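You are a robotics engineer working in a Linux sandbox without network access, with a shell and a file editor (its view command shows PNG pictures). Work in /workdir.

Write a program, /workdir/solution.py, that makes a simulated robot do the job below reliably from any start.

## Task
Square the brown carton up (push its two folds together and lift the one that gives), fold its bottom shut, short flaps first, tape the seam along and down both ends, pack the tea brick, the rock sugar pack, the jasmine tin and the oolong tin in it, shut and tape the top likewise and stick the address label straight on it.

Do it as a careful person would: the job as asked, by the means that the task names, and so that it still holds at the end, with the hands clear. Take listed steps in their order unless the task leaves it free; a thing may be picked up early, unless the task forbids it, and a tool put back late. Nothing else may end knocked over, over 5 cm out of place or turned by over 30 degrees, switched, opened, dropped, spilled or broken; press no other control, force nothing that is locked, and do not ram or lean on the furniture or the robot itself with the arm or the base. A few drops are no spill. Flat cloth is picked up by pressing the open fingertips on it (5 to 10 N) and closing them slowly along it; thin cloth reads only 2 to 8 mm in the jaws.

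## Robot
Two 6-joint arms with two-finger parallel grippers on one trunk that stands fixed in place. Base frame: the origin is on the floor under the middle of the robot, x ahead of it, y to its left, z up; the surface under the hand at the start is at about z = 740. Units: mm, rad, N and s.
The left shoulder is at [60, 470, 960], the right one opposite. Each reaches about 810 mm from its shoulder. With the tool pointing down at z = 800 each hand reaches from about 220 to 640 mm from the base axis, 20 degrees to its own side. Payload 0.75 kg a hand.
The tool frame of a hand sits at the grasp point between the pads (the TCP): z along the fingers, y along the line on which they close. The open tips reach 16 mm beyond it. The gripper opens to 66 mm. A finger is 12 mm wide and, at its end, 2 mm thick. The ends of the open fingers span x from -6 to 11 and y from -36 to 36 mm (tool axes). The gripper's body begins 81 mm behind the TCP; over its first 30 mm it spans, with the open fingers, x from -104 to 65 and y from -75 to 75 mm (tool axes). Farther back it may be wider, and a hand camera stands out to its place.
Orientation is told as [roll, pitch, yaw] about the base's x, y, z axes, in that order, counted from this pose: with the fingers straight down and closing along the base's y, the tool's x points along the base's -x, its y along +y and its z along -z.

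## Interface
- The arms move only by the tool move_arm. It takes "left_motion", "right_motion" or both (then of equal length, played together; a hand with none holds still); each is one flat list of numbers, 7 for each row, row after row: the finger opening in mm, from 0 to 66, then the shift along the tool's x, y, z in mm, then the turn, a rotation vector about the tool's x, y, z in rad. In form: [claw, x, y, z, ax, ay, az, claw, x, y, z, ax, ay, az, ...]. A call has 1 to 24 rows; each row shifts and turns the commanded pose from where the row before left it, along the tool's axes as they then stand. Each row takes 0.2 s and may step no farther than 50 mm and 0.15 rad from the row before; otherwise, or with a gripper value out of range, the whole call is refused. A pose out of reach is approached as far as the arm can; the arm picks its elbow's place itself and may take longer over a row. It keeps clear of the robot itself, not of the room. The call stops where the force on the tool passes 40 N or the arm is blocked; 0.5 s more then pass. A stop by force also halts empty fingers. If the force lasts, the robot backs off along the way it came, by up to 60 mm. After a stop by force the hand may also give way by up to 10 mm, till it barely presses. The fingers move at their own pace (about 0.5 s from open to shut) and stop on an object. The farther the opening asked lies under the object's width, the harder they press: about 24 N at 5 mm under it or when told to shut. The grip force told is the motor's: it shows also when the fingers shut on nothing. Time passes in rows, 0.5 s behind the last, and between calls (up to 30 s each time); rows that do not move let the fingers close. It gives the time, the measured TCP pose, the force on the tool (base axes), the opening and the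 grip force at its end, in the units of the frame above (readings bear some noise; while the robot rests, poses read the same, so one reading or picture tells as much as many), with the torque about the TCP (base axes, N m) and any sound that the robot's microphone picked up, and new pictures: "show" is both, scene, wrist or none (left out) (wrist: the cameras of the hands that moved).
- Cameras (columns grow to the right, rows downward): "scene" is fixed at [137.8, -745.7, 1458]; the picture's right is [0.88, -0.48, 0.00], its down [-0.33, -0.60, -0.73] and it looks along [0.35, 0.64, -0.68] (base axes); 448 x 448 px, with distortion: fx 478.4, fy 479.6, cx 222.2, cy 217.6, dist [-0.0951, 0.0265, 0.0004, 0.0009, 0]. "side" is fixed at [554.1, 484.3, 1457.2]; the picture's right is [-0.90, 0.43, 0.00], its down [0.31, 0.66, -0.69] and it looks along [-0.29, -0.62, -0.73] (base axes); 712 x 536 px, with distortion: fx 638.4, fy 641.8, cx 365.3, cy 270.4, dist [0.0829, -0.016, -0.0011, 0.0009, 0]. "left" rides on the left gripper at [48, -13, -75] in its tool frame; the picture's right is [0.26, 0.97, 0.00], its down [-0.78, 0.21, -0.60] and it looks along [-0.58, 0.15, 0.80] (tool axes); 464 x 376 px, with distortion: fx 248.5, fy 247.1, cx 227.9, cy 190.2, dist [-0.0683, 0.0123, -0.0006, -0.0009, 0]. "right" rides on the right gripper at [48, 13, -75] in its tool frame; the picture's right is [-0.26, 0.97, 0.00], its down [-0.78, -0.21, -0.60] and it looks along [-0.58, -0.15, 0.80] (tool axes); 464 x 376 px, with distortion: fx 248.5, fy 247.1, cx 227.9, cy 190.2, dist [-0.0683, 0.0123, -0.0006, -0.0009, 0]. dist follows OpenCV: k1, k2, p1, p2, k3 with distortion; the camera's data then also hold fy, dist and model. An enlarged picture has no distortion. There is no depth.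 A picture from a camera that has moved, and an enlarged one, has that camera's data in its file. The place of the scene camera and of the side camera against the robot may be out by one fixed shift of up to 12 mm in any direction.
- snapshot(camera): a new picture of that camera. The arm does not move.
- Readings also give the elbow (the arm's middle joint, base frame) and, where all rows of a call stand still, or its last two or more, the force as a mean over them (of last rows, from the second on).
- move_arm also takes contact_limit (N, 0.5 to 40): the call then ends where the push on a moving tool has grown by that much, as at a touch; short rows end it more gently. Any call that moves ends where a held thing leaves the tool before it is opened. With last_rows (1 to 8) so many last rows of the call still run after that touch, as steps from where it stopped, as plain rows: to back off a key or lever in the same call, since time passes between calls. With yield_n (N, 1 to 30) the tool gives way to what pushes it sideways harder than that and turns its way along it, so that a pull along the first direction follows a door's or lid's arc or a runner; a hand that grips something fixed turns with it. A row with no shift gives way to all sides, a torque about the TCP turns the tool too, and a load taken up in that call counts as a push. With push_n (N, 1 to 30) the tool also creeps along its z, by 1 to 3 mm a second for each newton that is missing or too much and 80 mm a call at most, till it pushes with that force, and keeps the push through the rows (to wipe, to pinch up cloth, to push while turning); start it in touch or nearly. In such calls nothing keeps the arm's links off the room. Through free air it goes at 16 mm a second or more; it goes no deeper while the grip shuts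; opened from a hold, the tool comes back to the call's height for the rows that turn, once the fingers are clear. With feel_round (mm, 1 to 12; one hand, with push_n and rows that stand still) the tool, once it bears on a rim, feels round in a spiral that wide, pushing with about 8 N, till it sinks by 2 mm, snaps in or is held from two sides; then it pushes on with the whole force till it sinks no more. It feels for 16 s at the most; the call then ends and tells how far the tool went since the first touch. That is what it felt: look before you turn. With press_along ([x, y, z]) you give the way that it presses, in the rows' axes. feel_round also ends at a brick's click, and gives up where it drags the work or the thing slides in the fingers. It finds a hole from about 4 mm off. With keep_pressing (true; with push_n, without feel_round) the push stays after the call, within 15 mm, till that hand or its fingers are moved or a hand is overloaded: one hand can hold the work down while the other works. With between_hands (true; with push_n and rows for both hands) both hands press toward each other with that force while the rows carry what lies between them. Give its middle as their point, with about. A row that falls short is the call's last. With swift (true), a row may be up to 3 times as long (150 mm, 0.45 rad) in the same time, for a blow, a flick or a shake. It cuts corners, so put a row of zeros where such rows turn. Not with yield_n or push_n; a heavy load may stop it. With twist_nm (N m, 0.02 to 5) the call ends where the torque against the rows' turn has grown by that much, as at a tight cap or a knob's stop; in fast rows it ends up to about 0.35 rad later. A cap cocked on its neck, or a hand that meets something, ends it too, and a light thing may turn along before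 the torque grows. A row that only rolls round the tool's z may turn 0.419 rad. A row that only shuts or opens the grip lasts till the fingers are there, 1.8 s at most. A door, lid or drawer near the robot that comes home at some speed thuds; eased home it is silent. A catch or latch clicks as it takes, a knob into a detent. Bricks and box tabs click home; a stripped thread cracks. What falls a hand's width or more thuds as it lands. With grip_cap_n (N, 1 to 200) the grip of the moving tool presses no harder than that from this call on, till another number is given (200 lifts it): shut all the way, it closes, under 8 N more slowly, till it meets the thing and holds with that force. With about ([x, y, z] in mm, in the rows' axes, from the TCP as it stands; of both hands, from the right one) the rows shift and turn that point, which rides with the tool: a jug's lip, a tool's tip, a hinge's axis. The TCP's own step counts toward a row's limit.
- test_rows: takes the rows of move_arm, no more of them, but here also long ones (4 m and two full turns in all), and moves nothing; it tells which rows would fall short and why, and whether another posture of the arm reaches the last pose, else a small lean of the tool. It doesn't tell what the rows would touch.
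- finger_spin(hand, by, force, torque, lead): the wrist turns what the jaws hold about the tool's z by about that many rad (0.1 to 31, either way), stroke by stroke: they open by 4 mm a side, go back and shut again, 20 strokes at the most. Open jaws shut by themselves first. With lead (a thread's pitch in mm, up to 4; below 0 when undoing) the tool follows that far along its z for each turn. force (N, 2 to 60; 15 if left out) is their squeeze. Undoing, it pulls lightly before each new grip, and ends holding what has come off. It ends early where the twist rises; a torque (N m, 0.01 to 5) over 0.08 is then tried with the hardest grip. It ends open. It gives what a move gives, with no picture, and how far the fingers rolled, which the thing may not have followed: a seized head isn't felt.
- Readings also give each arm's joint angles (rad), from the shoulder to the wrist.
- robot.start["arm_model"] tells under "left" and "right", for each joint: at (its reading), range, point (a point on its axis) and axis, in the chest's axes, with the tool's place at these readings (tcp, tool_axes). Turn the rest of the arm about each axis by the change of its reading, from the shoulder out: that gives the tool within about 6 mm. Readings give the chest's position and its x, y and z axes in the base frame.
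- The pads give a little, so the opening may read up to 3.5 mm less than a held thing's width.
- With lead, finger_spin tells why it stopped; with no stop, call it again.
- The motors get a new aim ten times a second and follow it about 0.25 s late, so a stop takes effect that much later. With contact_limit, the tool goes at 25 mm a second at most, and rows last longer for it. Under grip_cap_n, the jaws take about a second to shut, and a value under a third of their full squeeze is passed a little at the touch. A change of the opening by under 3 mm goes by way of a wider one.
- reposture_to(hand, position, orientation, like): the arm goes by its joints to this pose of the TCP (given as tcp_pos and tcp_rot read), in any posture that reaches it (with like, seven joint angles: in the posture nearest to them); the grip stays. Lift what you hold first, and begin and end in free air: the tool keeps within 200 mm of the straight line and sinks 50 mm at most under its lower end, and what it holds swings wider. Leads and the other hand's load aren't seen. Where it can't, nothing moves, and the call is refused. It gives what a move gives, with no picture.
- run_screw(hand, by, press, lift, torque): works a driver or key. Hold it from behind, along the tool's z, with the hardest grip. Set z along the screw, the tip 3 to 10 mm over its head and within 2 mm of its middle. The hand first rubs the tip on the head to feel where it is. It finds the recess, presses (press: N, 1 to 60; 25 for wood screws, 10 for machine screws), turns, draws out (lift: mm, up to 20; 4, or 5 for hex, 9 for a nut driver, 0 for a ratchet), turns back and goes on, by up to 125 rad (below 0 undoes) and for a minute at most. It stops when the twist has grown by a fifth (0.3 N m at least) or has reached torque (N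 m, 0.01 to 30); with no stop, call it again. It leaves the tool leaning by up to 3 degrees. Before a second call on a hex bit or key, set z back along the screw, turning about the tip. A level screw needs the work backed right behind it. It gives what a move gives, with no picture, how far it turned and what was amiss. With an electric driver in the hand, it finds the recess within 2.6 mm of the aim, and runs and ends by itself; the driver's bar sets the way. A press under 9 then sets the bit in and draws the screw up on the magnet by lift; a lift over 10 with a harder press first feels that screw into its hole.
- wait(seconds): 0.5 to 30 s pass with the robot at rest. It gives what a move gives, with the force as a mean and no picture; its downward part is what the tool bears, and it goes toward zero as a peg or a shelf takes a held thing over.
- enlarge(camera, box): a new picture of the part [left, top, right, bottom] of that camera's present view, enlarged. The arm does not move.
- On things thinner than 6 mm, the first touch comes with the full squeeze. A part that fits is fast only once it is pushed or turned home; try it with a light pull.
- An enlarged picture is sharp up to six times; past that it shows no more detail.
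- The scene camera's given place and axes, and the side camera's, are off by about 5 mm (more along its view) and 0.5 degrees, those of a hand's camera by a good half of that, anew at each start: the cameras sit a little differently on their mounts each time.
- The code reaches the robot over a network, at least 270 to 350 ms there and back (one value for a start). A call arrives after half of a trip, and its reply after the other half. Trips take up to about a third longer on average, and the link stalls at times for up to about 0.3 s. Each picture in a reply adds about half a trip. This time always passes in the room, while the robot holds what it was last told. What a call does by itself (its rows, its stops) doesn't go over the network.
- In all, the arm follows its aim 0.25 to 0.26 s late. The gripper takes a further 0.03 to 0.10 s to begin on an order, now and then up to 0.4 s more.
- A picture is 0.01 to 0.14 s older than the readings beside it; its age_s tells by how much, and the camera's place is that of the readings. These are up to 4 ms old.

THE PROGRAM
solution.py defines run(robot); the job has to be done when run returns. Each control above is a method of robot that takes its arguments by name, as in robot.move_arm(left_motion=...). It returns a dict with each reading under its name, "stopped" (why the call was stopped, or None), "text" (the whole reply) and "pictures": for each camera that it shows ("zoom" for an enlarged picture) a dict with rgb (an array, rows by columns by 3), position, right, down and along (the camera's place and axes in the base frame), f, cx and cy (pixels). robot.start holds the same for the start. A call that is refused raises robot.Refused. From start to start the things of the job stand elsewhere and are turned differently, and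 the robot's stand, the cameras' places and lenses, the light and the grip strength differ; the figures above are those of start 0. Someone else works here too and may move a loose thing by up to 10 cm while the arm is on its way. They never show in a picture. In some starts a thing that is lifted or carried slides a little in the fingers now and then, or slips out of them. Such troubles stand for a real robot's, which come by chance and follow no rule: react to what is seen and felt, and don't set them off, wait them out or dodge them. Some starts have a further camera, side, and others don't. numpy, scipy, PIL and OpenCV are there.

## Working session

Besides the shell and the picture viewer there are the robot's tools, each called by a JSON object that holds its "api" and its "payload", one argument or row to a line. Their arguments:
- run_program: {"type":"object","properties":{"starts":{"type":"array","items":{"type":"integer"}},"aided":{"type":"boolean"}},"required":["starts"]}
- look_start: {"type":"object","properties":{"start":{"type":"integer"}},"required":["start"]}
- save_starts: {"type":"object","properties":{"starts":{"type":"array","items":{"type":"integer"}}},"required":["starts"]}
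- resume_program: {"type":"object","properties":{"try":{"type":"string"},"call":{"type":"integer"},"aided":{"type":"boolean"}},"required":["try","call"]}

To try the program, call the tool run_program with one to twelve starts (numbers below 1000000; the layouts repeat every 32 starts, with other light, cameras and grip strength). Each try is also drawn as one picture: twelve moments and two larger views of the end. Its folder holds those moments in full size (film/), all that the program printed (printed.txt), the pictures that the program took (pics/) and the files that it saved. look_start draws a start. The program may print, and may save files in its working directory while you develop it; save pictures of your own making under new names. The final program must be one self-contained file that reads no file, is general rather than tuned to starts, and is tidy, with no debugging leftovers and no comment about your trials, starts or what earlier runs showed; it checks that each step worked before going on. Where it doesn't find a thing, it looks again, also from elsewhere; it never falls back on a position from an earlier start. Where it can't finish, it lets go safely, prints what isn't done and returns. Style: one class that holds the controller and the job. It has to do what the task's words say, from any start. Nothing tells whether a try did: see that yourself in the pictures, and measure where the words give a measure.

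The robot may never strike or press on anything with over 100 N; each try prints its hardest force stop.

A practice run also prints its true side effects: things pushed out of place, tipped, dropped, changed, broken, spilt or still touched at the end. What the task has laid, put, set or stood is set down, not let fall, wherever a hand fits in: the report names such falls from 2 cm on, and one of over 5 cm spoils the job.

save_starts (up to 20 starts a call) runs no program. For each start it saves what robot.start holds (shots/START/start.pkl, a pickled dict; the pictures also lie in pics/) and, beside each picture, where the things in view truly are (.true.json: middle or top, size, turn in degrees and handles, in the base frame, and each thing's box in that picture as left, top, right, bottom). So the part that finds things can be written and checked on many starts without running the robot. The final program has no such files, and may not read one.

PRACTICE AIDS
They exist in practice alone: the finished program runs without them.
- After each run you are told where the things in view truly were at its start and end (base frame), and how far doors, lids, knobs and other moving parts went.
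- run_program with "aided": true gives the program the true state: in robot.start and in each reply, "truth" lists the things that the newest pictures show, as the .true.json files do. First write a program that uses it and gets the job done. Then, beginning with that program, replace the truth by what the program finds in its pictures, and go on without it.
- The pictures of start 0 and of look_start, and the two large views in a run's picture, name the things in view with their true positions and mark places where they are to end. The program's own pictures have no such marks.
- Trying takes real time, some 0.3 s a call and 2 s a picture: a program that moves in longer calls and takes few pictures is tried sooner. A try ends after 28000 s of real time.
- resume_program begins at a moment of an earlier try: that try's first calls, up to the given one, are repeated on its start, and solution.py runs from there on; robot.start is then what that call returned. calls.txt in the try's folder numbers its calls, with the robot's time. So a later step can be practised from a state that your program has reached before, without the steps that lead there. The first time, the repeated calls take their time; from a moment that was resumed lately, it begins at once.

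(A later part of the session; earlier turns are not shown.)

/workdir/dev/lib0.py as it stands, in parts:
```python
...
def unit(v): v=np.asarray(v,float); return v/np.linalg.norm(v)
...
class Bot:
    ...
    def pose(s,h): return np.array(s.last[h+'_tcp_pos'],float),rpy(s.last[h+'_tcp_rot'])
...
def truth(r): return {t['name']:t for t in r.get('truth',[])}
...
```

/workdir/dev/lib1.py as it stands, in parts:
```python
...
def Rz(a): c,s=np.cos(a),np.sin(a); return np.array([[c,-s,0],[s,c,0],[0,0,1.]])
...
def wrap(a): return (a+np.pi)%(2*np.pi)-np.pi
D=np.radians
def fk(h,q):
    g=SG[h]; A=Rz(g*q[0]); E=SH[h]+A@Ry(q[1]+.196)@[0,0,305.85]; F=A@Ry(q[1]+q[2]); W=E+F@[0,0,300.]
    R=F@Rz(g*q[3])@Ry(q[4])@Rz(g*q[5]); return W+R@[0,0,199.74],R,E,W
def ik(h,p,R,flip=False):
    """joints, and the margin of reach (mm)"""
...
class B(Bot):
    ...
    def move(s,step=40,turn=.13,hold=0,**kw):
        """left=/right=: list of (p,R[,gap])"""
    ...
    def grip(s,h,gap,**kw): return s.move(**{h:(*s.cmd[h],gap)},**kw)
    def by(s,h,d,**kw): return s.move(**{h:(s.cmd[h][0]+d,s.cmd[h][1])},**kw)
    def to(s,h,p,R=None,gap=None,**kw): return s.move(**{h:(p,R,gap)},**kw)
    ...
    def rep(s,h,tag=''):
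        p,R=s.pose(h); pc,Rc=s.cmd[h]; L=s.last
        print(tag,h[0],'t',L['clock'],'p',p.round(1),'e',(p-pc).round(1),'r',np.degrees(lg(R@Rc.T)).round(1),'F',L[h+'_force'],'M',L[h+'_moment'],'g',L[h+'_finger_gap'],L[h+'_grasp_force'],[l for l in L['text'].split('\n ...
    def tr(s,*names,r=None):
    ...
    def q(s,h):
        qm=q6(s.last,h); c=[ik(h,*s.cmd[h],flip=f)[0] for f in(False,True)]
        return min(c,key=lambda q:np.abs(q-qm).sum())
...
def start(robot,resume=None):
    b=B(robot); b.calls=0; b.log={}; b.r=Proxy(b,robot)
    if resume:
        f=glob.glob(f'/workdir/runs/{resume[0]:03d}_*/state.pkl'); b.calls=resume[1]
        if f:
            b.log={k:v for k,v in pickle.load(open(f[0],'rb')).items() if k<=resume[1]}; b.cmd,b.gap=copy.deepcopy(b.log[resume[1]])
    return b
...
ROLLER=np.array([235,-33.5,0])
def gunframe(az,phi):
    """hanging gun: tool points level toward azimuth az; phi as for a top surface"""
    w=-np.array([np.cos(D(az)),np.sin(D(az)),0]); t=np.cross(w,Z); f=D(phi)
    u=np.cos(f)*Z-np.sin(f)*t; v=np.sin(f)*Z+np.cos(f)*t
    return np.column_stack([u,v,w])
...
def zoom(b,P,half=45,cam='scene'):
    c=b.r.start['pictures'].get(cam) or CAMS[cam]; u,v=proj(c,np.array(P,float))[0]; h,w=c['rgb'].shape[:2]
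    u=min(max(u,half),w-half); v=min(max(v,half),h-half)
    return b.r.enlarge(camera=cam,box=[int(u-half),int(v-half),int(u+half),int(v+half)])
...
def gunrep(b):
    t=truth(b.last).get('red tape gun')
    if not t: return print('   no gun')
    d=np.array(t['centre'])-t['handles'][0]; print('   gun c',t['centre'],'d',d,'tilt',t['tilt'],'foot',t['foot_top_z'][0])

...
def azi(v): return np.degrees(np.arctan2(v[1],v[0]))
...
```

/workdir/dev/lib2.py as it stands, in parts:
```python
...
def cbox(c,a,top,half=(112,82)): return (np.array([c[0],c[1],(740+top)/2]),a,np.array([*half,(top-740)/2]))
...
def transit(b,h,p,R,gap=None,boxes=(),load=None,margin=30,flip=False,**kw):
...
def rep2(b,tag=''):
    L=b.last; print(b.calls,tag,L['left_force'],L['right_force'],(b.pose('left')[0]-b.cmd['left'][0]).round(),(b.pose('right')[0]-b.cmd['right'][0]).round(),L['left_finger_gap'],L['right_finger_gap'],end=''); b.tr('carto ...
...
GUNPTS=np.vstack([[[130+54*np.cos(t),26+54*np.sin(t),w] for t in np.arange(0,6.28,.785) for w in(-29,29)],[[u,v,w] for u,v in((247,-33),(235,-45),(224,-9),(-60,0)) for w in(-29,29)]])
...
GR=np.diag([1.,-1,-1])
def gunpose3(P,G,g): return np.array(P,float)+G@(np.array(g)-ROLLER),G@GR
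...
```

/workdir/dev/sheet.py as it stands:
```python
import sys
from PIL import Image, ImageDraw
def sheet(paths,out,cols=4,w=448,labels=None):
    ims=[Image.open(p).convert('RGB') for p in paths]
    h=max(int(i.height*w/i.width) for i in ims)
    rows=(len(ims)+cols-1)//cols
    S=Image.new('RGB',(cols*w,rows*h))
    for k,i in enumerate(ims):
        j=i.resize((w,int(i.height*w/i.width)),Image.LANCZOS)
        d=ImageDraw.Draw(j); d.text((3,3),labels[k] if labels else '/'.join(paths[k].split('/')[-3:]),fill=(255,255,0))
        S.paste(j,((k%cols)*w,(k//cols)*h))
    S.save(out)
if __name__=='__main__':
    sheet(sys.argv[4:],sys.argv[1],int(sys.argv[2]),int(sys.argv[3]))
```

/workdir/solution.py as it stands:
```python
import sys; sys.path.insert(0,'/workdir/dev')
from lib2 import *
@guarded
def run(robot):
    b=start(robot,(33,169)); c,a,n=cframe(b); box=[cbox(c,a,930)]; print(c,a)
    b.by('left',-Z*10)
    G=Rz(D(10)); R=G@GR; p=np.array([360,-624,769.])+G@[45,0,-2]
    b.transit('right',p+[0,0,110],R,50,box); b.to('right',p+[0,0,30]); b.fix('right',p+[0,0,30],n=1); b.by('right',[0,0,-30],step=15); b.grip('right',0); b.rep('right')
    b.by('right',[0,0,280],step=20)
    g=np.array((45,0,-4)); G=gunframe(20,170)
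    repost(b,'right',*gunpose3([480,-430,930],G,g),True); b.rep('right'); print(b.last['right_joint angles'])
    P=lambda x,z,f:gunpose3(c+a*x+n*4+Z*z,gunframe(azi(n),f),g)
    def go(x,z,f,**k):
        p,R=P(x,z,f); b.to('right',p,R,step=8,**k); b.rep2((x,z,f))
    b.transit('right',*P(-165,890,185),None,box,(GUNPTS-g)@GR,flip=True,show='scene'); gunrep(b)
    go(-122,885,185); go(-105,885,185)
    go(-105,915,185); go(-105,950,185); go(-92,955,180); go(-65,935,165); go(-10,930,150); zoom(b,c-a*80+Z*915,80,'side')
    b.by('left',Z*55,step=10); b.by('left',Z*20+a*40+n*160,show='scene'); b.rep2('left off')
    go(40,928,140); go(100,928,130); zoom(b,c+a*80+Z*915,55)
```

View /workdir/start0/pics/000_scene.png

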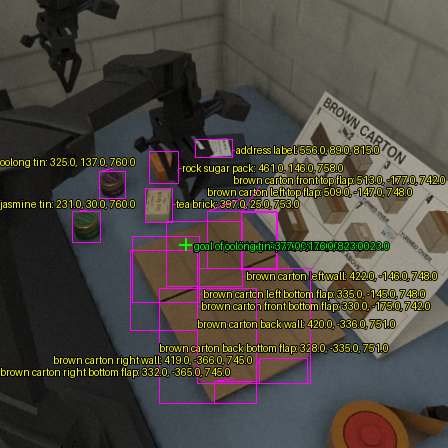

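View /workdir/start0/pics/000_side.png

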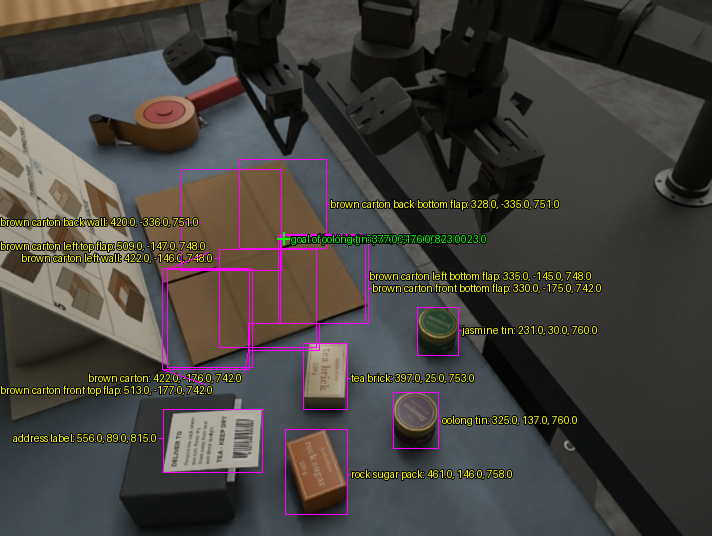

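```bash
cd /workdir; cat >> dev/lib2.py <<'E'
def jpath(h,qs,gap=None,step=39,turn=.125):
    ways=[]
    for qa,qb in zip(qs,qs[1:]):
        qa,qb=np.array(qa),np.array(qb); n=1
        while True:
            W=[fk(h,qa+(qb-qa)*i/n)[:2] for i in range(n+1)]
            if all(np.linalg.norm(x[0]-y[0])<step and np.linalg.norm(lg(x[1].T@y[1]))<turn for x,y in zip(W,W[1:])): break
            n+=1
        ways+=[(x,y,gap) for x,y in W[1:]]
    return ways
E
cat > tmp/a.py <<'E'
import sys; sys.path.insert(0,'/workdir/dev')
from lib2 import *
G=Rz(D(10)); R=G@GR; p=np.array([360,-624,769.])+G@[45,0,-2]+Z*280
print(ik('right',p,R))
g=np.array((45,0,-4))
for az in(0,20,40):
  print(ik('right',*gunpose3([480,-430,930],gunframe(az,170),g),True))
c=np.array([396,-153.5,0]); a=unit([-.89,.46,0]); n=np.cross(a,Z)
P=lambda x,z,f:gunpose3(c+a*x+n*4+Z*z,gunframe(azi(n),f),g)
for w in((-165,890,185),(-105,885,185),(-92,955,180),(-10,930,150),(100,928,130),(125,900,100),(125,880,70),(130,880,60)): print(w,P(*w)[0],ik('right',*P(*w),True))
E
python3 tmp/a.py; tail -12 runs/039_start7/calls.txt; cat dev/geo.py | head -60
```

```text
(array([-0.4 ,  0.05,  1.55,  0.  ,  1.54,  2.57]), np.float64(134.52858823424333))
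(array([ 0.18, -0.32,  2.38,  0.36, -0.52, -0.49]), np.float64(325.7801446049309))
(array([-0.11, -0.28,  2.35, -0.81, -0.66,  0.52]), np.float64(317.7552479766523))
(array([-0.31, -0.13,  2.2 , -1.28, -1.08,  0.83]), np.float64(278.9864790810387))
(-165, 890, 185) [ 590.61 -245.08 1076.36] (array([ 0.11,  0.41,  1.63, -1.28, -1.06,  1.11]), np.float64(149.31338721884822))
(-105, 885, 185) [ 537.31 -217.53 1071.36] (array([ 0.19,  0.28,  1.86, -1.17, -1.02,  0.98]), np.float64(197.54224340722925))
(-92, 955, 180) [ 511.16 -204.02 1145.  ] (array([ 0.24,  0.1 ,  1.83, -1.27, -0.91,  1.1 ]), np.float64(192.0021774800337))
(-10, 930, 150) [ 349.94 -120.69 1111.29] (array([ 0.71, -0.18,  2.29, -0.66, -0.65,  0.03]), np.float64(302.9909366446552))
(100, 928, 130) [ 200.67  -43.54 1075.79] (array([ 1.38, -0.13,  2.38,  0.43, -0.73, -1.2 ]), np.float64(326.8929115772784))
(125, 900, 100) [127.57  -5.76 965.98] (array([ 1.65,  0.3 ,  2.35,  0.62, -1.15, -1.68]), np.float64(317.9712268664121))
(125, 880, 70) [119.84  -1.76 846.5 ] (array([ 1.68,  0.73,  2.25,  0.59, -1.44, -2.01]), np.float64(292.06236533349085))
(130, 880, 60) [123.13  -3.46 814.01] (array([ 1.67,  0.85,  2.2 ,  0.58, -1.5 , -2.14]), np.float64(280.7242437058905))
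166 336.2 s move_arm
167 337.6 s move_arm
168 338.9 s move_arm
169 340.4 s move_arm
170 341.6 s move_arm
171 347.6 s move_arm
172 351.2 s move_arm
173 352.7 s move_arm
174 353.8 s move_arm
175 355.1 s move_arm
176 356.9 s move_arm
177 360.6 s move_arm
from lib1 import *
def boxpts(lo,hi,d=7):
    ax=[np.linspace(a,b,max(2,int(np.ceil((b-a)/d))+1)) for a,b in zip(lo,hi)]
    P=np.stack(np.meshgrid(*ax,indexing='ij'),-1).reshape(-1,3)
    return P[(np.isclose(P,lo)|np.isclose(P,hi)).any(1)]
def hand(h,gap):
    s=1 if h=='right' else -1; out={}
    F=[]
    for z in np.linspace(16,-72,16):
        t=min(1,(16-z)/62); x0=-3-24*t; x1=8+11*t; w=1.5+24.5*t
        for g in(1,-1): F.append(boxpts([x0,gap/2,z],[x1,gap/2+w,z+.01])*[1,g,1])
    out['finger']=np.vstack(F)
    out['rail']=boxpts([-20,-75,-98],[20,75,-72]); out['motor']=boxpts([-40,-24,-165],[15,24,-98])
    out['d405']=np.vstack([boxpts([-108,-21,-133],[-65,21,-93]),boxpts([-70,-15,-150],[-40,15,-120])])
    out['cube']=boxpts([42,13*s-11,-92],[62,13*s+11,-72]); out['wrist']=boxpts([-25,-30,-220],[25,30,-165])
    return out
def carton(c,Rm,flaps={},wall=90):
    """c middle of the walls, Rm columns: long axis a, short axis b, up. flaps: {'+a':angle...} upper flaps, 'l+a' lower"""
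    B={}
    def add(n,ctr,A,half): B[n]=(c+Rm@ctr,Rm@A,np.array(half,float))
    for n,d,e,L,W,hz in(('+a',X,Y,107,74,47),('-a',-X,Y,107,74,47),('+b',Y,X,77,107,51),('-b',-Y,X,77,107,51)):
        add('w'+n,d*(L+1.5),np.column_stack([d,e,Z]),[1.5,W+3,hz])
        for pre,sg in(('',1),('l',-1)):
            a=D(flaps.get(pre+n,0)); u=sg*Z*np.cos(a)-d*np.sin(a); nn=d*np.cos(a)+sg*Z*np.sin(a)
            add('f'+pre+n,d*L+sg*Z*hz+u*40+nn*1.5,np.column_stack([nn,e,u]),[1.5,W,40])
    return B
def dist(P,box):
    c,A,h=box; q=np.abs((P-c)@A)-h
_H={}
def clear(h,p,R,gap,B,skip=(),top=3):
    H=_H.get((h,gap)) or _H.setdefault((h,gap),hand(h,gap)); out=[]
    for k,P in H.items():
        W=p+P@R.T
        out.append((round(W[:,2].min()-740,1),k,'table'))
        for n,b in B.items():
            if (k,n) not in skip: out.append((round(float(dist(W,b).min()),1),k,n))
    return [(float(a),b,c) for a,b,c in sorted(out)[:top]]
```

```bash
cd /workdir; cat > dev/e1.py <<'E'
import sys; sys.path.insert(0,'/workdir/dev')
from lib2 import *
@guarded
def run(robot):
    b=start(robot,(39,177)); c=np.array([396,-153.5,0]); a=unit([-.89,.46,0]); n=np.cross(a,Z); box=[cbox(c,a,930)]
    g=np.array((45,0,-4)); q0=b.q('right'); print(q0)
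    b.move(right=jpath('right',[q0,(-.2,-.2,1.95,0,.3,.2),(-.2,-.3,2.2,0,-.45,.2)]),show='scene'); b.rep('right'); print(b.last['right_joint angles'])
    P=lambda x,z,f:gunpose3(c+a*x+n*4+Z*z,gunframe(azi(n),f),g)
    def go(x,z,f,**k):
        p,R=P(x,z,f); b.to('right',p,R,step=8,**k); b.rep2((x,z,f))
    b.transit('right',*P(-165,890,185),None,box,(GUNPTS-g)@GR,flip=True,show='scene'); gunrep(b)
    go(-122,885,185); go(-105,885,185)
    go(-105,915,185); go(-105,950,185); go(-92,955,180); go(-65,935,165); go(-10,930,150); zoom(b,c-a*80+Z*915,80,'side')
    b.by('left',Z*55,step=10); b.by('left',Z*20+a*40+n*160,show='scene'); b.rep2('left off')
    go(40,928,140); go(100,928,130); zoom(b,c+a*80+Z*915,55)
E
cp dev/e1.py solution.py
cat > tmp/a.py <<'E'
import sys; sys.path.insert(0,'/workdir/dev')
from lib2 import *
g=np.array((45,0,-4)); L=(GUNPTS-g)@GR
for p,R,_ in jpath('right',[(-.4,.05,1.55,0,1.54,2.57),(-.2,-.2,1.95,0,.3,.2),(-.2,-.3,2.2,0,-.45,.2)])[::3]:
    P=p+L@R.T; print(p,P.min(0),P.max(0))
E
python3 tmp/a.py
```

```text
[ 412.06 -615.25 1047.22] [ 309.84 -645.11 1018.23] [ 616.16 -514.04 1088.91]
[ 432.69 -612.51 1046.92] [ 342.28 -675.47 1011.32] [ 618.47 -486.45 1106.43]
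[ 452.52 -608.47 1050.26] [ 383.08 -697.35 1009.1 ] [ 601.93 -457.62 1112.66]
[ 470.97 -603.03 1057.11] [ 412.12 -707.3   997.06] [ 573.8  -412.61 1104.32]
[ 487.47 -596.15 1067.22] [ 403.11 -703.26  986.72] [ 539.87 -389.16 1114.42]
[ 501.48 -587.85 1080.31] [ 403.86 -684.96  975.66] [ 541.03 -389.35 1147.97]
[ 512.51 -578.24 1096.01] [ 408.55 -653.88  965.69] [ 569.37 -411.51 1183.89]
[ 520.11 -567.44 1113.91] [ 419.9  -613.01  943.18] [ 584.04 -446.56 1217.13]
[ 522.65 -563.78 1147.15] [ 452.6  -624.22  955.26] [ 566.2  -468.85 1254.95]
[ 501.44 -559.49 1191.28] [ 453.04 -627.08  997.28] [ 562.97 -477.   1296.45]
```

{"api": "resume_program", "payload": {
  "try": "039_start7",
  "call": 177,
  "aided": true
}}

```text
start 7: the program ran to its end; ended at 400 s after 16 calls; force stops 0; side effects: parcel gun is still touched; picture: runs/040_start7/film.png
truly, at the start (base frame, mm): brown carton middle [420.0, -190.0, 742.0], turned -90.0 degrees; tea brick middle [449.0, 41.0, 753.0], turned 155.0 degrees; brown carton inside top [375.0, -190.0, 823.0], turned -90.0 degrees; rock sugar pack middle [527.0, 179.0, 758.0], turned -177.0 degrees; jasmine tin middle [410.0, 151.0, 760.0], turned 84.0 degrees; oolong tin middle [618.0, -65.0, 760.0], turned -180.0 degrees; address label middle [583.0, 60.0, 815.0], turned -90.0 degrees; brown carton front bottom flap middle [329.0, -190.0, 742.0], turned to 0.0 degrees (shut 90.0, open 0.0); brown carton left bottom flap middle [333.0, -160.0, 748.0], turned to 0.0 degrees (shut 90.0, open 0.0); brown carton back bottom flap middle [329.0, -350.0, 751.0], turned to 0.0 degrees (shut 90.0, open 0.0); brown carton left wall middle [420.0, -160.0, 748.0], turned to 2.0 degrees (shut 90.0, open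 0.0); brown carton back wall middle [420.0, -350.0, 751.0], turned to 178.0 degrees (shut 90.0, open 0.0); brown carton right bottom flap middle [333.0, -380.0, 745.0], turned to -0.0 degrees (shut 90.0, open 0.0); brown carton right wall middle [420.0, -380.0, 745.0], turned to 2.0 degrees (shut 90.0, open 0.0); brown carton left top flap middle [507.0, -160.0, 748.0], turned to 0.0 degrees (shut 90.0, open 0.0); brown carton front top flap middle [511.0, -190.0, 742.0], turned to 0.0 degrees (shut 90.0, open 0.0)
truly, at the end (base frame, mm): brown carton middle [357.0, -223.0, 871.0], turned -28.0 degrees; brown carton inside top [395.0, -151.0, 916.0], turned -28.0 degrees; rock sugar pack middle [527.0, 179.0, 758.0], turned -177.0 degrees; jasmine tin middle [410.0, 151.0, 760.0], turned 84.0 degrees; oolong tin middle [618.0, -65.0, 760.0], turned -180.0 degrees; address label middle [583.0, 60.0, 815.0], turned -90.0 degrees; red tape gun middle [246.0, -61.0, 1062.0], turned -12.0 degrees; brown carton left bottom flap middle [333.0, -119.0, 918.0], turned to 89.7 degrees (shut 90.0, open 0.0); brown carton back bottom flap middle [417.0, -116.0, 922.0], turned to 90.0 degrees (shut 90.0, open 0.0); brown carton left wall middle [298.0, -99.0, 871.0], turned to 88.6 degrees (shut 90.0, open 0.0); brown carton front bottom flap middle [372.0, -194.0, 946.0], turned to 53.3 degrees (shut 90.0, open 0.0); brown carton left top flap middle [298.0, -100.0, 784.0], turned to 0.9 degrees (shut 90.0, open 0.0); brown carton right bottom flap middle [460.0, -184.0, 918.0], turned to 89.7 degrees (shut 90.0, open 0.0); brown carton right wall middle [496.0, -203.0, 871.0], turned to 88.6 degrees (shut 90.0, open 0.0); brown carton front top flap middle [358.0, -221.0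, 780.0], turned to 2.8 degrees (shut 90.0, open 0.0); label feeder middle [616.0, 60.0, 777.0], turned -90.0 degrees
truly, parts that move: brown carton front bottom flap turns from 90 (shut) to 0 (open) degrees: 0 at the start, 0 to 88.8 on the way, 53.3 at the end; brown carton left bottom flap turns from 90 (shut) to 0 (open) degrees: 0 at the start, 0 to 90 on the way, 89.7 at the end; brown carton back bottom flap turns from 90 (shut) to 0 (open) degrees: 0 at the start, 0 to 90.3 on the way, 90 at the end; brown carton left wall turns from 90 (shut) to 0 (open) degrees: 2 at the start, 2 to 88.7 on the way, 88.6 at the end; brown carton back wall turns from 90 (shut) to 0 (open) degrees: 178 at the start, 91.4 to 178 on the way, 91.4 at the end; brown carton right bottom flap turns from 90 (shut) to 0 (open) degrees: -0 at the start, -0 to 90 on the way, 89.7 at the end; brown carton right wall turns from 90 (shut) to 0 (open) degrees: 2 at the start, 2 to 88.7 on the way, 88.6 at the end; brown carton left top flap turns from 90 (shut) to 0 (open) degrees: 0 at the start, 0 to 0.9 on the way, 0.9 at the end
.14  0.15 -2.94] 254
 r t 368.0 p [ 504.5 -561.3 1174.1] e [  3.1  -1.8 -17.2] r [ 1.5  2.5 -0.2] F [4.6, -1.9, -3.8] M [0.07, 0.16, -0.02] g 21.8 33.0 
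[-0.201, -0.281, 0.0, 2.211, 0.01, -0.431, 0.206]
   gun c [595.0, -240.0, 1015.0] d [ 14.  12. -93.] tilt 101 foot 853.0
181 (-122, 885, 185) [0.8, 1.1, 17.9] [9.6, -0.8, -5.1] [ 6. -9. 41.] [ 11. -10. -18.] 44.2 21.8   carton ([357.0, -225.0, 871.0], -28.0, 90) BB=90.3 FB=88.5 FT=4.5 LB=90 LT=0.9 LW=88.6 RB=90 RW=88.6
182 (-105, 885, 185) [0.5, 0.3, 18.4] [9.6, -1.9, -4.2] [ 6. -9. 41.] [ 14. -16. -16.] 44.2 22.1   carton ([356.0, -225.0, 871.0], -28.0, 90) BB=90.3 FB=88.5 FT=4.5 LB=90 LT=0.9 LW=88.6 RB=90 RW=88.6
183 (-105, 915, 185) [-0.4, -0.2, 17.6] [4.6, -2.9, -8.3] [ 6. -9. 41.] [ 13. -15. -24.] 44.2 22.4   carton ([356.0, -225.0, 871.0], -28.0, 90) BB=90.3 FB=88.5 FT=4.5 LB=90 LT=0.9 LW=88.6 RB=90 RW=88.6
184 (-105, 950, 185) [-0.4, 0.7, 17.9] [3.8, -2.1, -5.3] [ 6. -9. 41.] [ 13. -13. -23.] 44.2 22.4   carton ([356.0, -225.0, 871.0], -28.0, 90) BB=90.3 FB=88.5 FT=4.5 LB=90 LT=0.9 LW=88.6 RB=90 RW=88.6
185 (-92, 955, 180) [0.1, -0.7, 17.8] [7.4, 0.9, -5.3] [ 6. -9. 41.] [  8.   1. -17.] 44.2 21.8   carton ([357.0, -225.0, 871.0], -28.0, 90) BB=90.3 FB=88.5 FT=4.3 LB=90 LT=0.9 LW=88.6 RB=90 RW=88.6
186 (-65, 935, 165) [0.7, 0.5, 17.5] [3.9, 0.0, 2.4] [ 6. -9. 41.] [ 6. -1.  2.] 44.2 21.8   carton ([357.0, -225.0, 871.0], -28.0, 90) BB=90.3 FB=88.5 FT=4.2 LB=90 LT=0.9 LW=88.6 RB=90 RW=88.6
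REACH right [ 356.55 -124.1  1112.43] [ 0.69 -0.17  2.28  2.44  0.66 -3.06] 300
187 (-10, 930, 150) [0.0, 0.2, 16.9] [4.5, 1.5, 2.2] [ 6. -9. 41.] [5. 1. 2.] 44.2 21.8   carton ([357.0, -225.0, 871.0], -28.0, 90) BB=90.3 FB=88.5 FT=4.1 LB=90 LT=0.9 LW=88.6 RB=90 RW=88.6
190 left off [2.1, -3.9, -2.2] [3.9, 0.7, 2.8] [ 3. -2. -5.] [4. 1. 2.] 44.2 21.8   carton ([357.0, -223.0, 871.0], -28.0, 90) BB=90.3 BW=91.4 FB=53.3 FT=2.8 LB=90 LT=0.9 LW=88.6 RB=90 RW=88.6
REACH right [ 343.44 -117.33 1109.82] [ 0.74 -0.18  2.3   2.52  0.64  3.12] 306
191 (40, 928, 140) [0.6, -3.4, -1.9] [2.8, 2.0, 1.3] [ 2. -2. -6.] [4. 2. 1.] 44.2 21.8   carton ([357.0, -223.0, 871.0], -28.0, 90) BB=90.3 BW=91.4 FB=53.3 FT=2.8 LB=90 LT=0.9 LW=88.6 RB=90 RW=88.6
REACH right [ 271.96  -80.38 1093.47] [ 1.06 -0.2   2.38  3.07  0.61  2.48] 328
192 (100, 928, 130) [0.9, -2.8, -1.0] [1.4, -3.7, 1.2] [ 2. -2. -6.] [ 2. -1. -2.] 44.2 21.8   carton ([357.0, -223.0, 871.0], -28.0, 90) BB=90 BW=91.4 FB=53.3 FT=2.8 LB=89.7 LT=0.9 LW=88.6 RB=89.7 RW=88.6
```

```bash
cd /workdir; ls runs/040_start7/pics; python3 dev/sheet.py tmp/s.png 3 450 runs/040_start7/pics/*.png
```

```text
229_scene.json
229_scene.png
230_scene.json
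230_scene.png
238_zoom.json
238_zoom.png
240_scene.json
240_scene.png
243_zoom.json
243_zoom.png
```

View /workdir/tmp/s.png

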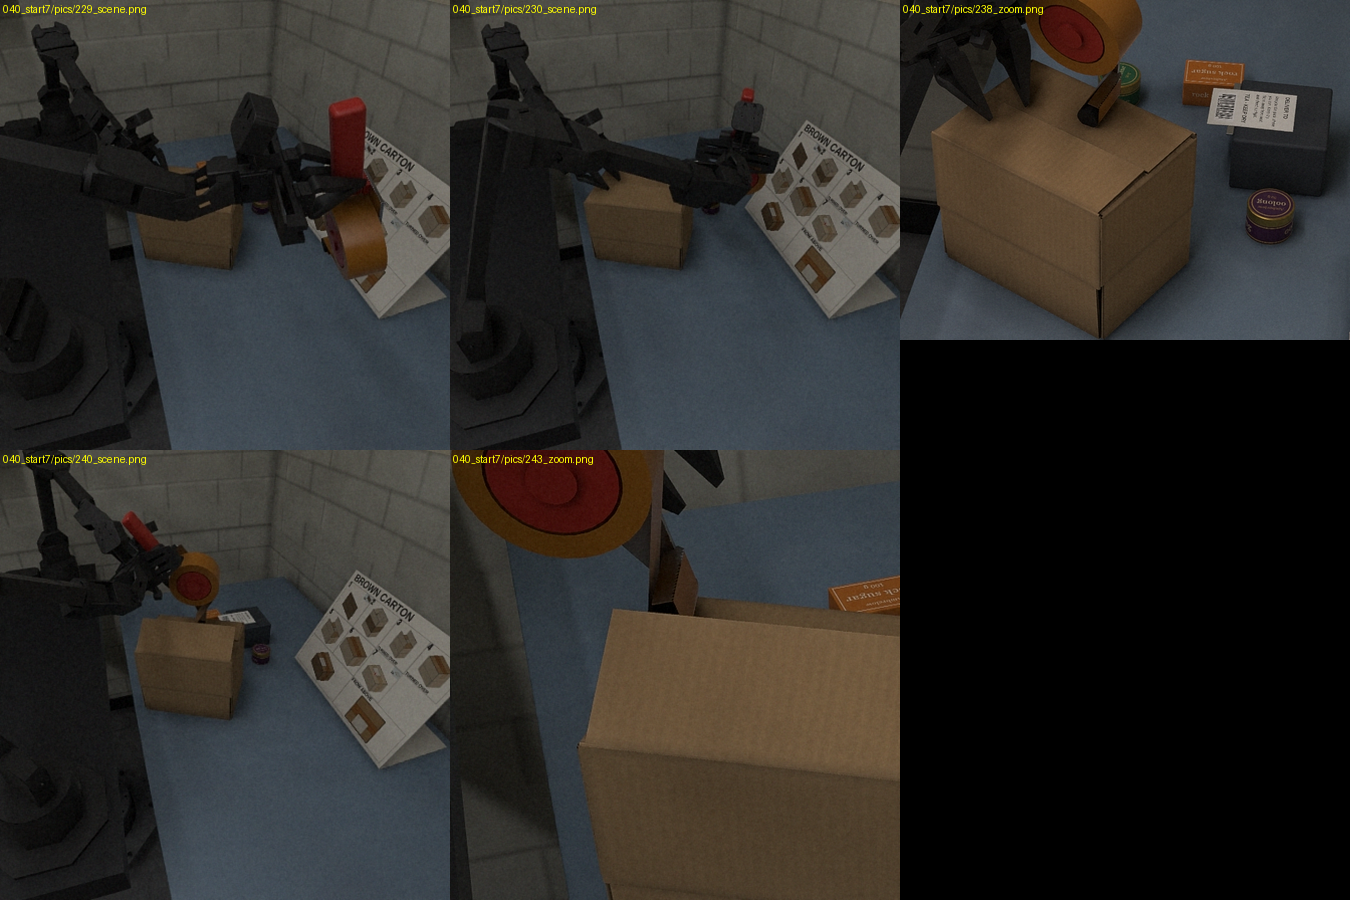

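```bash
cd /workdir; cat > dev/e1.py <<'E'
import sys; sys.path.insert(0,'/workdir/dev')
from lib2 import *
@guarded
def run(robot):
    b=start(robot,(40,180))
    b.last=b.r.snapshot(camera='scene'); b.tr('gun'); b.rep('right'); print(b.pose('right')[1])
    b.last=b.r.snapshot(camera='left');b.last=b.r.snapshot(camera='right');  b.last=b.r.snapshot(camera='side')
    c=np.array([396,-153.5,0]); a=unit([-.89,.46,0])
    zoom(b,c-a*165+Z*950,70)
E
cp dev/e1.py solution.py; tail -22 runs/040_start7/calls.txt | head -12
```

```text
172 351.2 s move_arm
173 352.7 s move_arm
174 353.8 s move_arm
175 355.1 s move_arm
176 356.9 s move_arm
177 360.6 s move_arm
178 366.3 s move_arm
179 368.0 s move_arm
180 372.0 s move_arm
181 374.2 s move_arm
182 375.7 s move_arm
183 377.4 s move_arm
```

{"api": "resume_program", "payload": {
  "try": "040_start7",
  "call": 180,
  "aided": true
}}

```text
start 7: the program crashed; ended at 373 s after 1 calls; force stops 0; side effects: parcel back bottom is still touched; parcel front bottom is still touched; parcel gun is still touched; picture: runs/041_start7/film.png
truly, at the start (base frame, mm): brown carton middle [420.0, -190.0, 742.0], turned -90.0 degrees; tea brick middle [449.0, 41.0, 753.0], turned 155.0 degrees; brown carton inside top [375.0, -190.0, 823.0], turned -90.0 degrees; rock sugar pack middle [527.0, 179.0, 758.0], turned -177.0 degrees; jasmine tin middle [410.0, 151.0, 760.0], turned 84.0 degrees; oolong tin middle [618.0, -65.0, 760.0], turned -180.0 degrees; address label middle [583.0, 60.0, 815.0], turned -90.0 degrees; brown carton front bottom flap middle [329.0, -190.0, 742.0], turned to 0.0 degrees (shut 90.0, open 0.0); brown carton left bottom flap middle [333.0, -160.0, 748.0], turned to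 0.0 degrees (shut 90.0, open 0.0); brown carton back bottom flap middle [329.0, -350.0, 751.0], turned to 0.0 degrees (shut 90.0, open 0.0); brown carton left wall middle [420.0, -160.0, 748.0], turned to 2.0 degrees (shut 90.0, open 0.0); brown carton back wall middle [420.0, -350.0, 751.0], turned to 178.0 degrees (shut 90.0, open 0.0); brown carton right bottom flap middle [333.0, -380.0, 745.0], turned to -0.0 degrees (shut 90.0, open 0.0); brown carton right wall middle [420.0, -380.0, 745.0], turned to 2.0 degrees (shut 90.0, open 0.0); brown carton left top flap middle [507.0, -160.0, 748.0], turned to 0.0 degrees (shut 90.0, open 0.0); brown carton front top flap middle [511.0, -190.0, 742.0], turned to 0.0 degrees (shut 90.0, open 0.0)
truly, at the end (base frame, mm): brown carton middle [357.0, -225.0, 871.0], turned -28.0 degrees; brown carton inside top [394.0, -153.0, 916.0], turned -28.0 degrees; rock sugar pack middle [527.0, 179.0, 758.0], turned -177.0 degrees; jasmine tin middle [410.0, 151.0, 760.0], turned 84.0 degrees; oolong tin middle [618.0, -65.0, 760.0], turned -180.0 degrees; address label middle [583.0, 60.0, 815.0], turned -90.0 degrees; brown carton left bottom flap middle [333.0, -121.0, 918.0], turned to 90.0 degrees (shut 90.0, open 0.0); red tape gun middle [595.0, -240.0, 1014.0], turned 94.0 degrees; brown carton front bottom flap middle [375.0, -189.0, 923.0], turned to 88.5 degrees (shut 90.0, open 0.0); brown carton left wall middle [297.0, -101.0, 871.0], turned to 88.6 degrees (shut 90.0, open 0.0); brown carton back bottom flap middle [417.0, -118.0, 922.0], turned to 90.3 degrees (shut 90.0, open 0.0); brown carton right bottom flap middle [459.0, -186.0, 918.0], turned to 90.0 degrees (shut 90.0, open 0.0); brown carton left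 top flap middle [298.0, -102.0, 784.0], turned to 0.9 degrees (shut 90.0, open 0.0); brown carton front top flap middle [358.0, -222.0, 780.0], turned to 4.5 degrees (shut 90.0, open 0.0); brown carton right wall middle [495.0, -205.0, 871.0], turned to 88.6 degrees (shut 90.0, open 0.0); brown carton right top flap middle [495.0, -205.0, 784.0], turned to -0.0 degrees (shut 90.0, open 0.0)
truly, parts that move: brown carton front bottom flap turns from 90 (shut) to 0 (open) degrees: 0 at the start, 0 to 88.5 on the way, 88.5 at the end; brown carton left bottom flap turns from 90 (shut) to 0 (open) degrees: 0 at the start, 0 to 90 on the way, 90 at the end; brown carton back bottom flap turns from 90 (shut) to 0 (open) degrees: 0 at the start, 0 to 90.3 on the way, 90.3 at the end; brown carton left wall turns from 90 (shut) to 0 (open) degrees: 2 at the start, 2 to 88.6 on the way, 88.6 at the end; brown carton back wall turns from 90 (shut) to 0 (open) degrees: 178 at the start, 178 to 178 on the way, 178 at the end; brown carton right bottom flap turns from 90 (shut) to 0 (open) degrees: -0 at the start, -0 to 90 on the way, 90 at the end; brown carton right wall turns from 90 (shut) to 0 (open) degrees: 2 at the start, 2 to 88.6 on the way, 88.6 at the end; brown carton left top flap turns from 90 (shut) to 0 (open) degrees: 0 at the start, 0 to 0.9 on the way, 0.9 at the end
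   {'name': 'red tape gun', 'centre': [595.0, -240.0, 1014.0], 'size': [307.0, 125.0, 58.0], 'yaw': 94.0, 'tilt': 100, 'foot_top_z': [852.0, 1176.0], 'handles': [[581.0, -252.0, 1107.0]]}
Traceback (most recent call last):
  File "/workdir/dev/lib1.py", line 149, in run
    try: f(robot)
         ~^^^^^^^
  File "solution.py", line 6, in run
    b.last=b.r.snapshot(camera='scene'); b.tr('gun'); b.rep('right'); print(b.pose('right')[1])
                                                      ~~~~~^^^^^^^^^
  File "/workdir/dev/lib1.py", line 82, in rep
    p,R=s.pose(h); pc,Rc=s.cmd[h]; L=s.last
        ~~~~~~^^^
  File "/workdir/dev/lib0.py", line 21, in pose
    def pose(s,h): return np.array(s.last[h+'_tcp_pos'],float),rpy(s.last[h+'_tcp_rot'])
                                   ~~~~~~^^^^^^^^^^^^^^
KeyError: 'right_tcp_pos'
```

```bash
cd /workdir; cat >> dev/lib2.py <<'E'
from scipy.optimize import least_squares
def truegun(b,G0):
    t=truth(b.last).get('red tape gun')
    if not t: return None
    o=np.array(t['handles'][0],float); d=np.array(t['centre'])-o
    def f(w):
        G=rv(w)@G0; u=G[:,0]
        return np.r_[G@[93.5,17.25,0]-d,(np.degrees(np.arccos(G[2,2]))-t['tilt'])*1.5,wrap(np.arctan2(u[1],u[0])-D(t['yaw']))*np.hypot(u[0],u[1])*100]
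    G=rv(least_squares(f,np.zeros(3)).x)@G0
    return o,G
def gunin(b,c,a):
    p,R=b.pose('right'); k=truegun(b,R@GR)
    if k is None: return print('no gun')
    o,G=k; r=o+G@ROLLER-c; n=np.cross(a,Z)
    print('   grip',((p-o)@G).round(1),'rot',np.degrees(lg(GR@R.T@G)).round(1),'roller a,n,z',np.array([r@a,r@n,r[2]]).round(1))
    return o,G
E
cat > dev/e1.py <<'E'
import sys; sys.path.insert(0,'/workdir/dev')
from lib2 import *
@guarded
def run(robot):
    b=start(robot,(39,174)); c=np.array([396,-153.5,0]); a=unit([-.89,.46,0]); n=np.cross(a,Z); box=[cbox(c,a,930)]
    b.by('right',0*Z,show='scene'); gunin(b,c,a); b.rep('right')
    b.by('right',[0,0,-30*(b.cmd['right'][0][2]>790)],step=15); b.grip('right',0); gunin(b,c,a)
    b.by('right',[0,0,60],step=20); gunin(b,c,a)
    b.by('right',[0,0,220],step=20); gunin(b,c,a)
    g=np.array((45,0,-4)); q0=b.q('right')
    b.move(right=jpath('right',[q0,(-.2,-.2,1.95,0,.3,.2),(-.2,-.3,2.2,0,-.45,.2)]),show='scene');gunin(b,c,a)
    P=lambda x,z,f:gunpose3(c+a*x+n*4+Z*z,gunframe(azi(n),f),g)
    b.transit('right',*P(-165,890,185),None,box,(GUNPTS-g)@GR,flip=True,show='both'); gunin(b,c,a); b.rep('right')
    b.r.snapshot(camera='left'); zoom(b,c-a*165+Z*950,70)
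    b.to('right',*P(-165,1000,185));gunin(b,c,a); b.rep('right')
    b.to('right',*P(-65,1000,160));gunin(b,c,a); b.rep('right')
    b.to('right',*P(-65,990,160));gunin(b,c,a); b.rep('right')
E
cp dev/e1.py solution.py
```

```text
(no output)
```

{"api": "resume_program", "payload": {
  "try": "039_start7",
  "call": 174,
  "aided": true
}}

```text
start 7: the program crashed; ended at 358 s after 3 calls; force stops 0; side effects: parcel back bottom is still touched; parcel front bottom is still touched; parcel gun is still touched; picture: runs/042_start7/film.png
truly, at the start (base frame, mm): brown carton middle [420.0, -190.0, 742.0], turned -90.0 degrees; tea brick middle [449.0, 41.0, 753.0], turned 155.0 degrees; brown carton inside top [375.0, -190.0, 823.0], turned -90.0 degrees; rock sugar pack middle [527.0, 179.0, 758.0], turned -177.0 degrees; jasmine tin middle [410.0, 151.0, 760.0], turned 84.0 degrees; oolong tin middle [618.0, -65.0, 760.0], turned -180.0 degrees; address label middle [583.0, 60.0, 815.0], turned -90.0 degrees; brown carton front bottom flap middle [329.0, -190.0, 742.0], turned to 0.0 degrees (shut 90.0, open 0.0); brown carton left bottom flap middle [333.0, -160.0, 748.0], turned to 0.0 degrees (shut 90.0, open 0.0); brown carton back bottom flap middle [329.0, -350.0, 751.0], turned to 0.0 degrees (shut 90.0, open 0.0); brown carton left wall middle [420.0, -160.0, 748.0], turned to 2.0 degrees (shut 90.0, open 0.0); brown carton back wall middle [420.0, -350.0, 751.0], turned to 178.0 degrees (shut 90.0, open 0.0); brown carton right bottom flap middle [333.0, -380.0, 745.0], turned to -0.0 degrees (shut 90.0, open 0.0); brown carton right wall middle [420.0, -380.0, 745.0], turned to 2.0 degrees (shut 90.0, open 0.0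); brown carton left top flap middle [507.0, -160.0, 748.0], turned to 0.0 degrees (shut 90.0, open 0.0); brown carton front top flap middle [511.0, -190.0, 742.0], turned to 0.0 degrees (shut 90.0, open 0.0)
truly, at the end (base frame, mm): brown carton middle [357.0, -225.0, 871.0], turned -28.0 degrees; brown carton inside top [394.0, -153.0, 916.0], turned -28.0 degrees; rock sugar pack middle [527.0, 179.0, 758.0], turned -177.0 degrees; jasmine tin middle [410.0, 151.0, 760.0], turned 84.0 degrees; oolong tin middle [618.0, -65.0, 760.0], turned -180.0 degrees; address label middle [583.0, 60.0, 815.0], turned -90.0 degrees; brown carton left bottom flap middle [332.0, -121.0, 918.0], turned to 90.0 degrees (shut 90.0, open 0.0); red tape gun middle [449.0, -591.0, 769.0], turned 10.0 degrees; brown carton front bottom flap middle [375.0, -189.0, 923.0], turned to 88.5 degrees (shut 90.0, open 0.0); brown carton left wall middle [297.0, -102.0, 871.0], turned to 88.6 degrees (shut 90.0, open 0.0); brown carton back bottom flap middle [417.0, -118.0, 922.0], turned to 90.3 degrees (shut 90.0, open 0.0); brown carton right bottom flap middle [459.0, -186.0, 918.0], turned to 90.0 degrees (shut 90.0, open 0.0); brown carton left top flap middle [298.0, -102.0, 784.0], turned to 0.9 degrees (shut 90.0, open 0.0); brown carton front top flap middle [358.0, -222.0, 780.0], turned to 4.7 degrees (shut 90.0, open 0.0); brown carton right wall middle [495.0, -205.0, 871.0], turned to 88.6 degrees (shut 90.0, open 0.0); brown carton right top flap middle [495.0, -205.0, 784.0], turned to -0.0 degrees (shut 90.0, open 0.0)
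truly, parts that move: brown carton front bottom flap turns from 90 (shut) to 0 (open) degrees: 0 at the start, 0 to 88.8 on the way, 88.5 at the end; brown carton left bottom flap turns from 90 (shut) to 0 (open) degrees: 0 at the start, 0 to 90 on the way, 90 at the end; brown carton back bottom flap turns from 90 (shut) to 0 (open) degrees: 0 at the start, 0 to 90.3 on the way, 90.3 at the end; brown carton left wall turns from 90 (shut) to 0 (open) degrees: 2 at the start, 2 to 88.7 on the way, 88.6 at the end; brown carton back wall turns from 90 (shut) to 0 (open) degrees: 178 at the start, 178 to 178 on the way, 178 at the end; brown carton right bottom flap turns from 90 (shut) to 0 (open) degrees: -0 at the start, -0 to 90 on the way, 90 at the end; brown carton right wall turns from 90 (shut) to 0 (open) degrees: 2 at the start, 2 to 88.7 on the way, 88.6 at the end; brown carton left top flap turns from 90 (shut) to 0 (open) degrees: 0 at the start, 0 to 0.9 on the way, 0.9 at the end
 ~^^^^^^^
  File "solution.py", line 7, in run
    b.by('right',[0,0,-30*(b.cmd['right'][0][2]>790)],step=15); b.grip('right',0); gunin(b,c,a)
                                                                                   ~~~~~^^^^^^^
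  File "/workdir/dev/lib2.py", line 81, in gunin
    p,R=b.pose('right'); k=truegun(b,R@GR)
                           ~~~~~~~^^^^^^^^
  File "/workdir/dev/lib2.py", line 78, in truegun
    G=rv(least_squares(f,np.zeros(3)).x)@G0
         ~~~~~~~~~~~~~^^^^^^^^^^^^^^^
    return func(*args, **kwargs)
    result = trf(vector_fun.fun, vector_fun.jac, x0, f0, J0, lb, ub, ftol, xtol,
                 gtol, max_nfev, x_scale, loss_function, tr_solver,
                 tr_options.copy(), verbose, callback=callback_wrapped)
    return trf_no_bounds(
        fun, jac, x0, f0, J0, ftol, xtol, gtol, max_nfev, x_scale,
        loss_function, tr_solver, tr_options, verbose, callback=callback)
    U, s, V = svd(J_h, full_matrices=False)
              ~~~^^^^^^^^^^^^^^^^^^^^^^^^^^
    return f(*arrays, *other_args, **kwargs)
    a1 = _asarray_validated(a, check_finite=check_finite)
    a = toarray(a)
    raise ValueError(
        "array must not contain infs or NaNs")
ValueError: array must not contain infs or NaNs
```

```bash
cd /workdir; sed -i "s/(np.degrees(np.arccos(G\[2,2\]))-t\['tilt'\])\*1.5/(np.degrees(np.arccos(np.clip(G[2,2],-1,1)))-t['tilt'])*1.5/; s/least_squares(f,np.zeros(3))/least_squares(f,np.zeros(3)+.01)/" dev/lib2.py
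```

```text
(no output)
```

{"api": "resume_program", "payload": {
  "try": "039_start7",
  "call": 174,
  "aided": true
}}

```text
start 7: the program ran to its end; ended at 380 s after 13 calls; force stops 0; side effects: parcel back bottom is still touched; parcel front bottom is still touched; parcel gun is still touched; picture: runs/043_start7/film.png
truly, at the start (base frame, mm): brown carton middle [420.0, -190.0, 742.0], turned -90.0 degrees; tea brick middle [449.0, 41.0, 753.0], turned 155.0 degrees; brown carton inside top [375.0, -190.0, 823.0], turned -90.0 degrees; rock sugar pack middle [527.0, 179.0, 758.0], turned -177.0 degrees; jasmine tin middle [410.0, 151.0, 760.0], turned 84.0 degrees; oolong tin middle [618.0, -65.0, 760.0], turned -180.0 degrees; address label middle [583.0, 60.0, 815.0], turned -90.0 degrees; brown carton front bottom flap middle [329.0, -190.0, 742.0], turned to 0.0 degrees (shut 90.0, open 0.0); brown carton left bottom flap middle [333.0, -160.0, 748.0], turned to 0.0 degrees (shut 90.0, open 0.0); brown carton back bottom flap middle [329.0, -350.0, 751.0], turned to 0.0 degrees (shut 90.0, open 0.0); brown carton left wall middle [420.0, -160.0, 748.0], turned to 2.0 degrees (shut 90.0, open 0.0); brown carton back wall middle [420.0, -350.0, 751.0], turned to 178.0 degrees (shut 90.0, open 0.0); brown carton right bottom flap middle [333.0, -380.0, 745.0], turned to -0.0 degrees (shut 90.0, open 0.0); brown carton right wall middle [420.0, -380.0, 745.0], turned to 2.0 degrees (shut 90.0, open 0.0); brown carton left top flap middle [507.0, -160.0, 748.0], turned to 0.0 degrees (shut 90.0, open 0.0); brown carton front top flap middle [511.0, -190.0, 742.0], turned to 0.0 degrees (shut 90.0, open 0.0)
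truly, at the end (base frame, mm): brown carton middle [357.0, -225.0, 871.0], turned -28.0 degrees; brown carton inside top [394.0, -152.0, 916.0], turned -28.0 degrees; rock sugar pack middle [527.0, 179.0, 758.0], turned -177.0 degrees; jasmine tin middle [410.0, 151.0, 760.0], turned 84.0 degrees; oolong tin middle [618.0, -65.0, 760.0], turned -180.0 degrees; address label middle [583.0, 60.0, 815.0], turned -90.0 degrees; brown carton left bottom flap middle [333.0, -121.0, 918.0], turned to 90.0 degrees (shut 90.0, open 0.0); red tape gun middle [451.0, -170.0, 1130.0], turned -25.0 degrees; brown carton front bottom flap middle [375.0, -189.0, 923.0], turned to 88.5 degrees (shut 90.0, open 0.0); brown carton left wall middle [297.0, -101.0, 871.0], turned to 88.6 degrees (shut 90.0, open 0.0); brown carton back bottom flap middle [417.0, -118.0, 922.0], turned to 90.3 degrees (shut 90.0, open 0.0); brown carton right bottom flap middle [460.0, -185.0, 918.0], turned to 90.0 degrees (shut 90.0, open 0.0); brown carton left top flap middle [298.0, -102.0, 784.0], turned to 0.9 degrees (shut 90.0, open 0.0); brown carton front top flap middle [358.0, -222.0, 780.0], turned to 4.4 degrees (shut 90.0, open 0.0); brown carton right wall middle [495.0, -205.0, 871.0], turned to 88.6 degrees (shut 90.0, open 0.0); brown carton right top flap middle [495.0, -205.0, 784.0], turned to -0.0 degrees (shut 90.0, open 0.0)
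truly, parts that move: brown carton front bottom flap turns from 90 (shut) to 0 (open) degrees: 0 at the start, 0 to 88.5 on the way, 88.5 at the end; brown carton left bottom flap turns from 90 (shut) to 0 (open) degrees: 0 at the start, 0 to 90 on the way, 90 at the end; brown carton back bottom flap turns from 90 (shut) to 0 (open) degrees: 0 at the start, 0 to 90.3 on the way, 90.3 at the end; brown carton left wall turns from 90 (shut) to 0 (open) degrees: 2 at the start, 2 to 88.7 on the way, 88.6 at the end; brown carton back wall turns from 90 (shut) to 0 (open) degrees: 178 at the start, 178 to 178 on the way, 178 at the end; brown carton right bottom flap turns from 90 (shut) to 0 (open) degrees: -0 at the start, -0 to 90 on the way, 90 at the end; brown carton right wall turns from 90 (shut) to 0 (open) degrees: 2 at the start, 2 to 88.7 on the way, 88.6 at the end; brown carton left top flap turns from 90 (shut) to 0 (open) degrees: 0 at the start, 0 to 0.9 on the way, 0.9 at the end
   grip [46.   1.3 26.6] rot [-0.7  0.6  0.1] roller a,n,z [-391.3 -318.8  769. ]
 r t 354.9 p [ 405.1 -614.8  795.6] e [ 4.5  6.7 -1.1] r [ 0.8 -0.4 -0.1] F [0.8, 0.2, 1.3] M [-0.04, 0.03, -0.05] g 49.9 0.1 
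   grip [45.5  0.1 -2.8] rot [-0.7  0.7  0.2] roller a,n,z [-390.9 -317.9  769. ]
   grip [46.8  1.4 -2.8] rot [-1.6  0.5  0.2] roller a,n,z [-378.6 -320.8  807.8]
   grip [46.9  2.1 -2.5] rot [-0.8  1.1 -0.4] roller a,n,z [-388.  -324.  1022.2]
REACH right [ 518.63 -562.97 1161.68] [-0.2  -0.26  2.1   3.14  0.15 -2.94] 254
   grip [49.5  3.2 -6.8] rot [-1.7  2.3  0.1] roller a,n,z [-277.  -236.2 1001. ]
   grip [44.9  9.3 -2.6] rot [-0.4  1.3  0.1] roller a,n,z [-151.8    8.7  881.6]
 r t 373.7 p [ 590.5 -242.7 1066.4] e [ -0.1   2.4 -10. ] r [-0.6  1.3 -0.7] F [-5.6, -0.2, -4.4] M [0.03, 0.0, -0.11] g 21.8 33.7 
   grip [43.9  9.2 -2.2] rot [-1.   0.8 -0.1] roller a,n,z [-152.3    8.9  975.4]
 r t 376.6 p [ 597.8 -241.  1159.2] e [  7.2   4.1 -27.2] r [-0.4  2.9  0.3] F [0.8, 1.5, -6.4] M [0.06, -0.01, 0.04] g 21.8 32.6 
   grip [49.4  9.3 -3.1] rot [-1.2  2.  -0.1] roller a,n,z [-54.   13.  986.8]
 r t 378.5 p [ 433.7 -155.8 1176.3] e [  6.    5.1 -13.7] r [-0.8  1.6  0.2] F [4.2, 1.7, -3.5] M [0.09, 0.18, 0.06] g 21.8 32.9 
   grip [49.4  8.9 -3.2] rot [-1.5  2.  -0.4] roller a,n,z [-54.   10.7 979.8]
 r t 379.6 p [ 432.4 -157.5 1169.1] e [  4.7   3.4 -10.9] r [-0.9  1.3 -0.1] F [3.2, 1.1, -3.6] M [0.02, 0.19, -0.06] g 21.8 32.9
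```

```bash
cd /workdir; python3 dev/sheet.py tmp/s.png 3 460 runs/043_start7/pics/*.png
```

```text
(no output)
```

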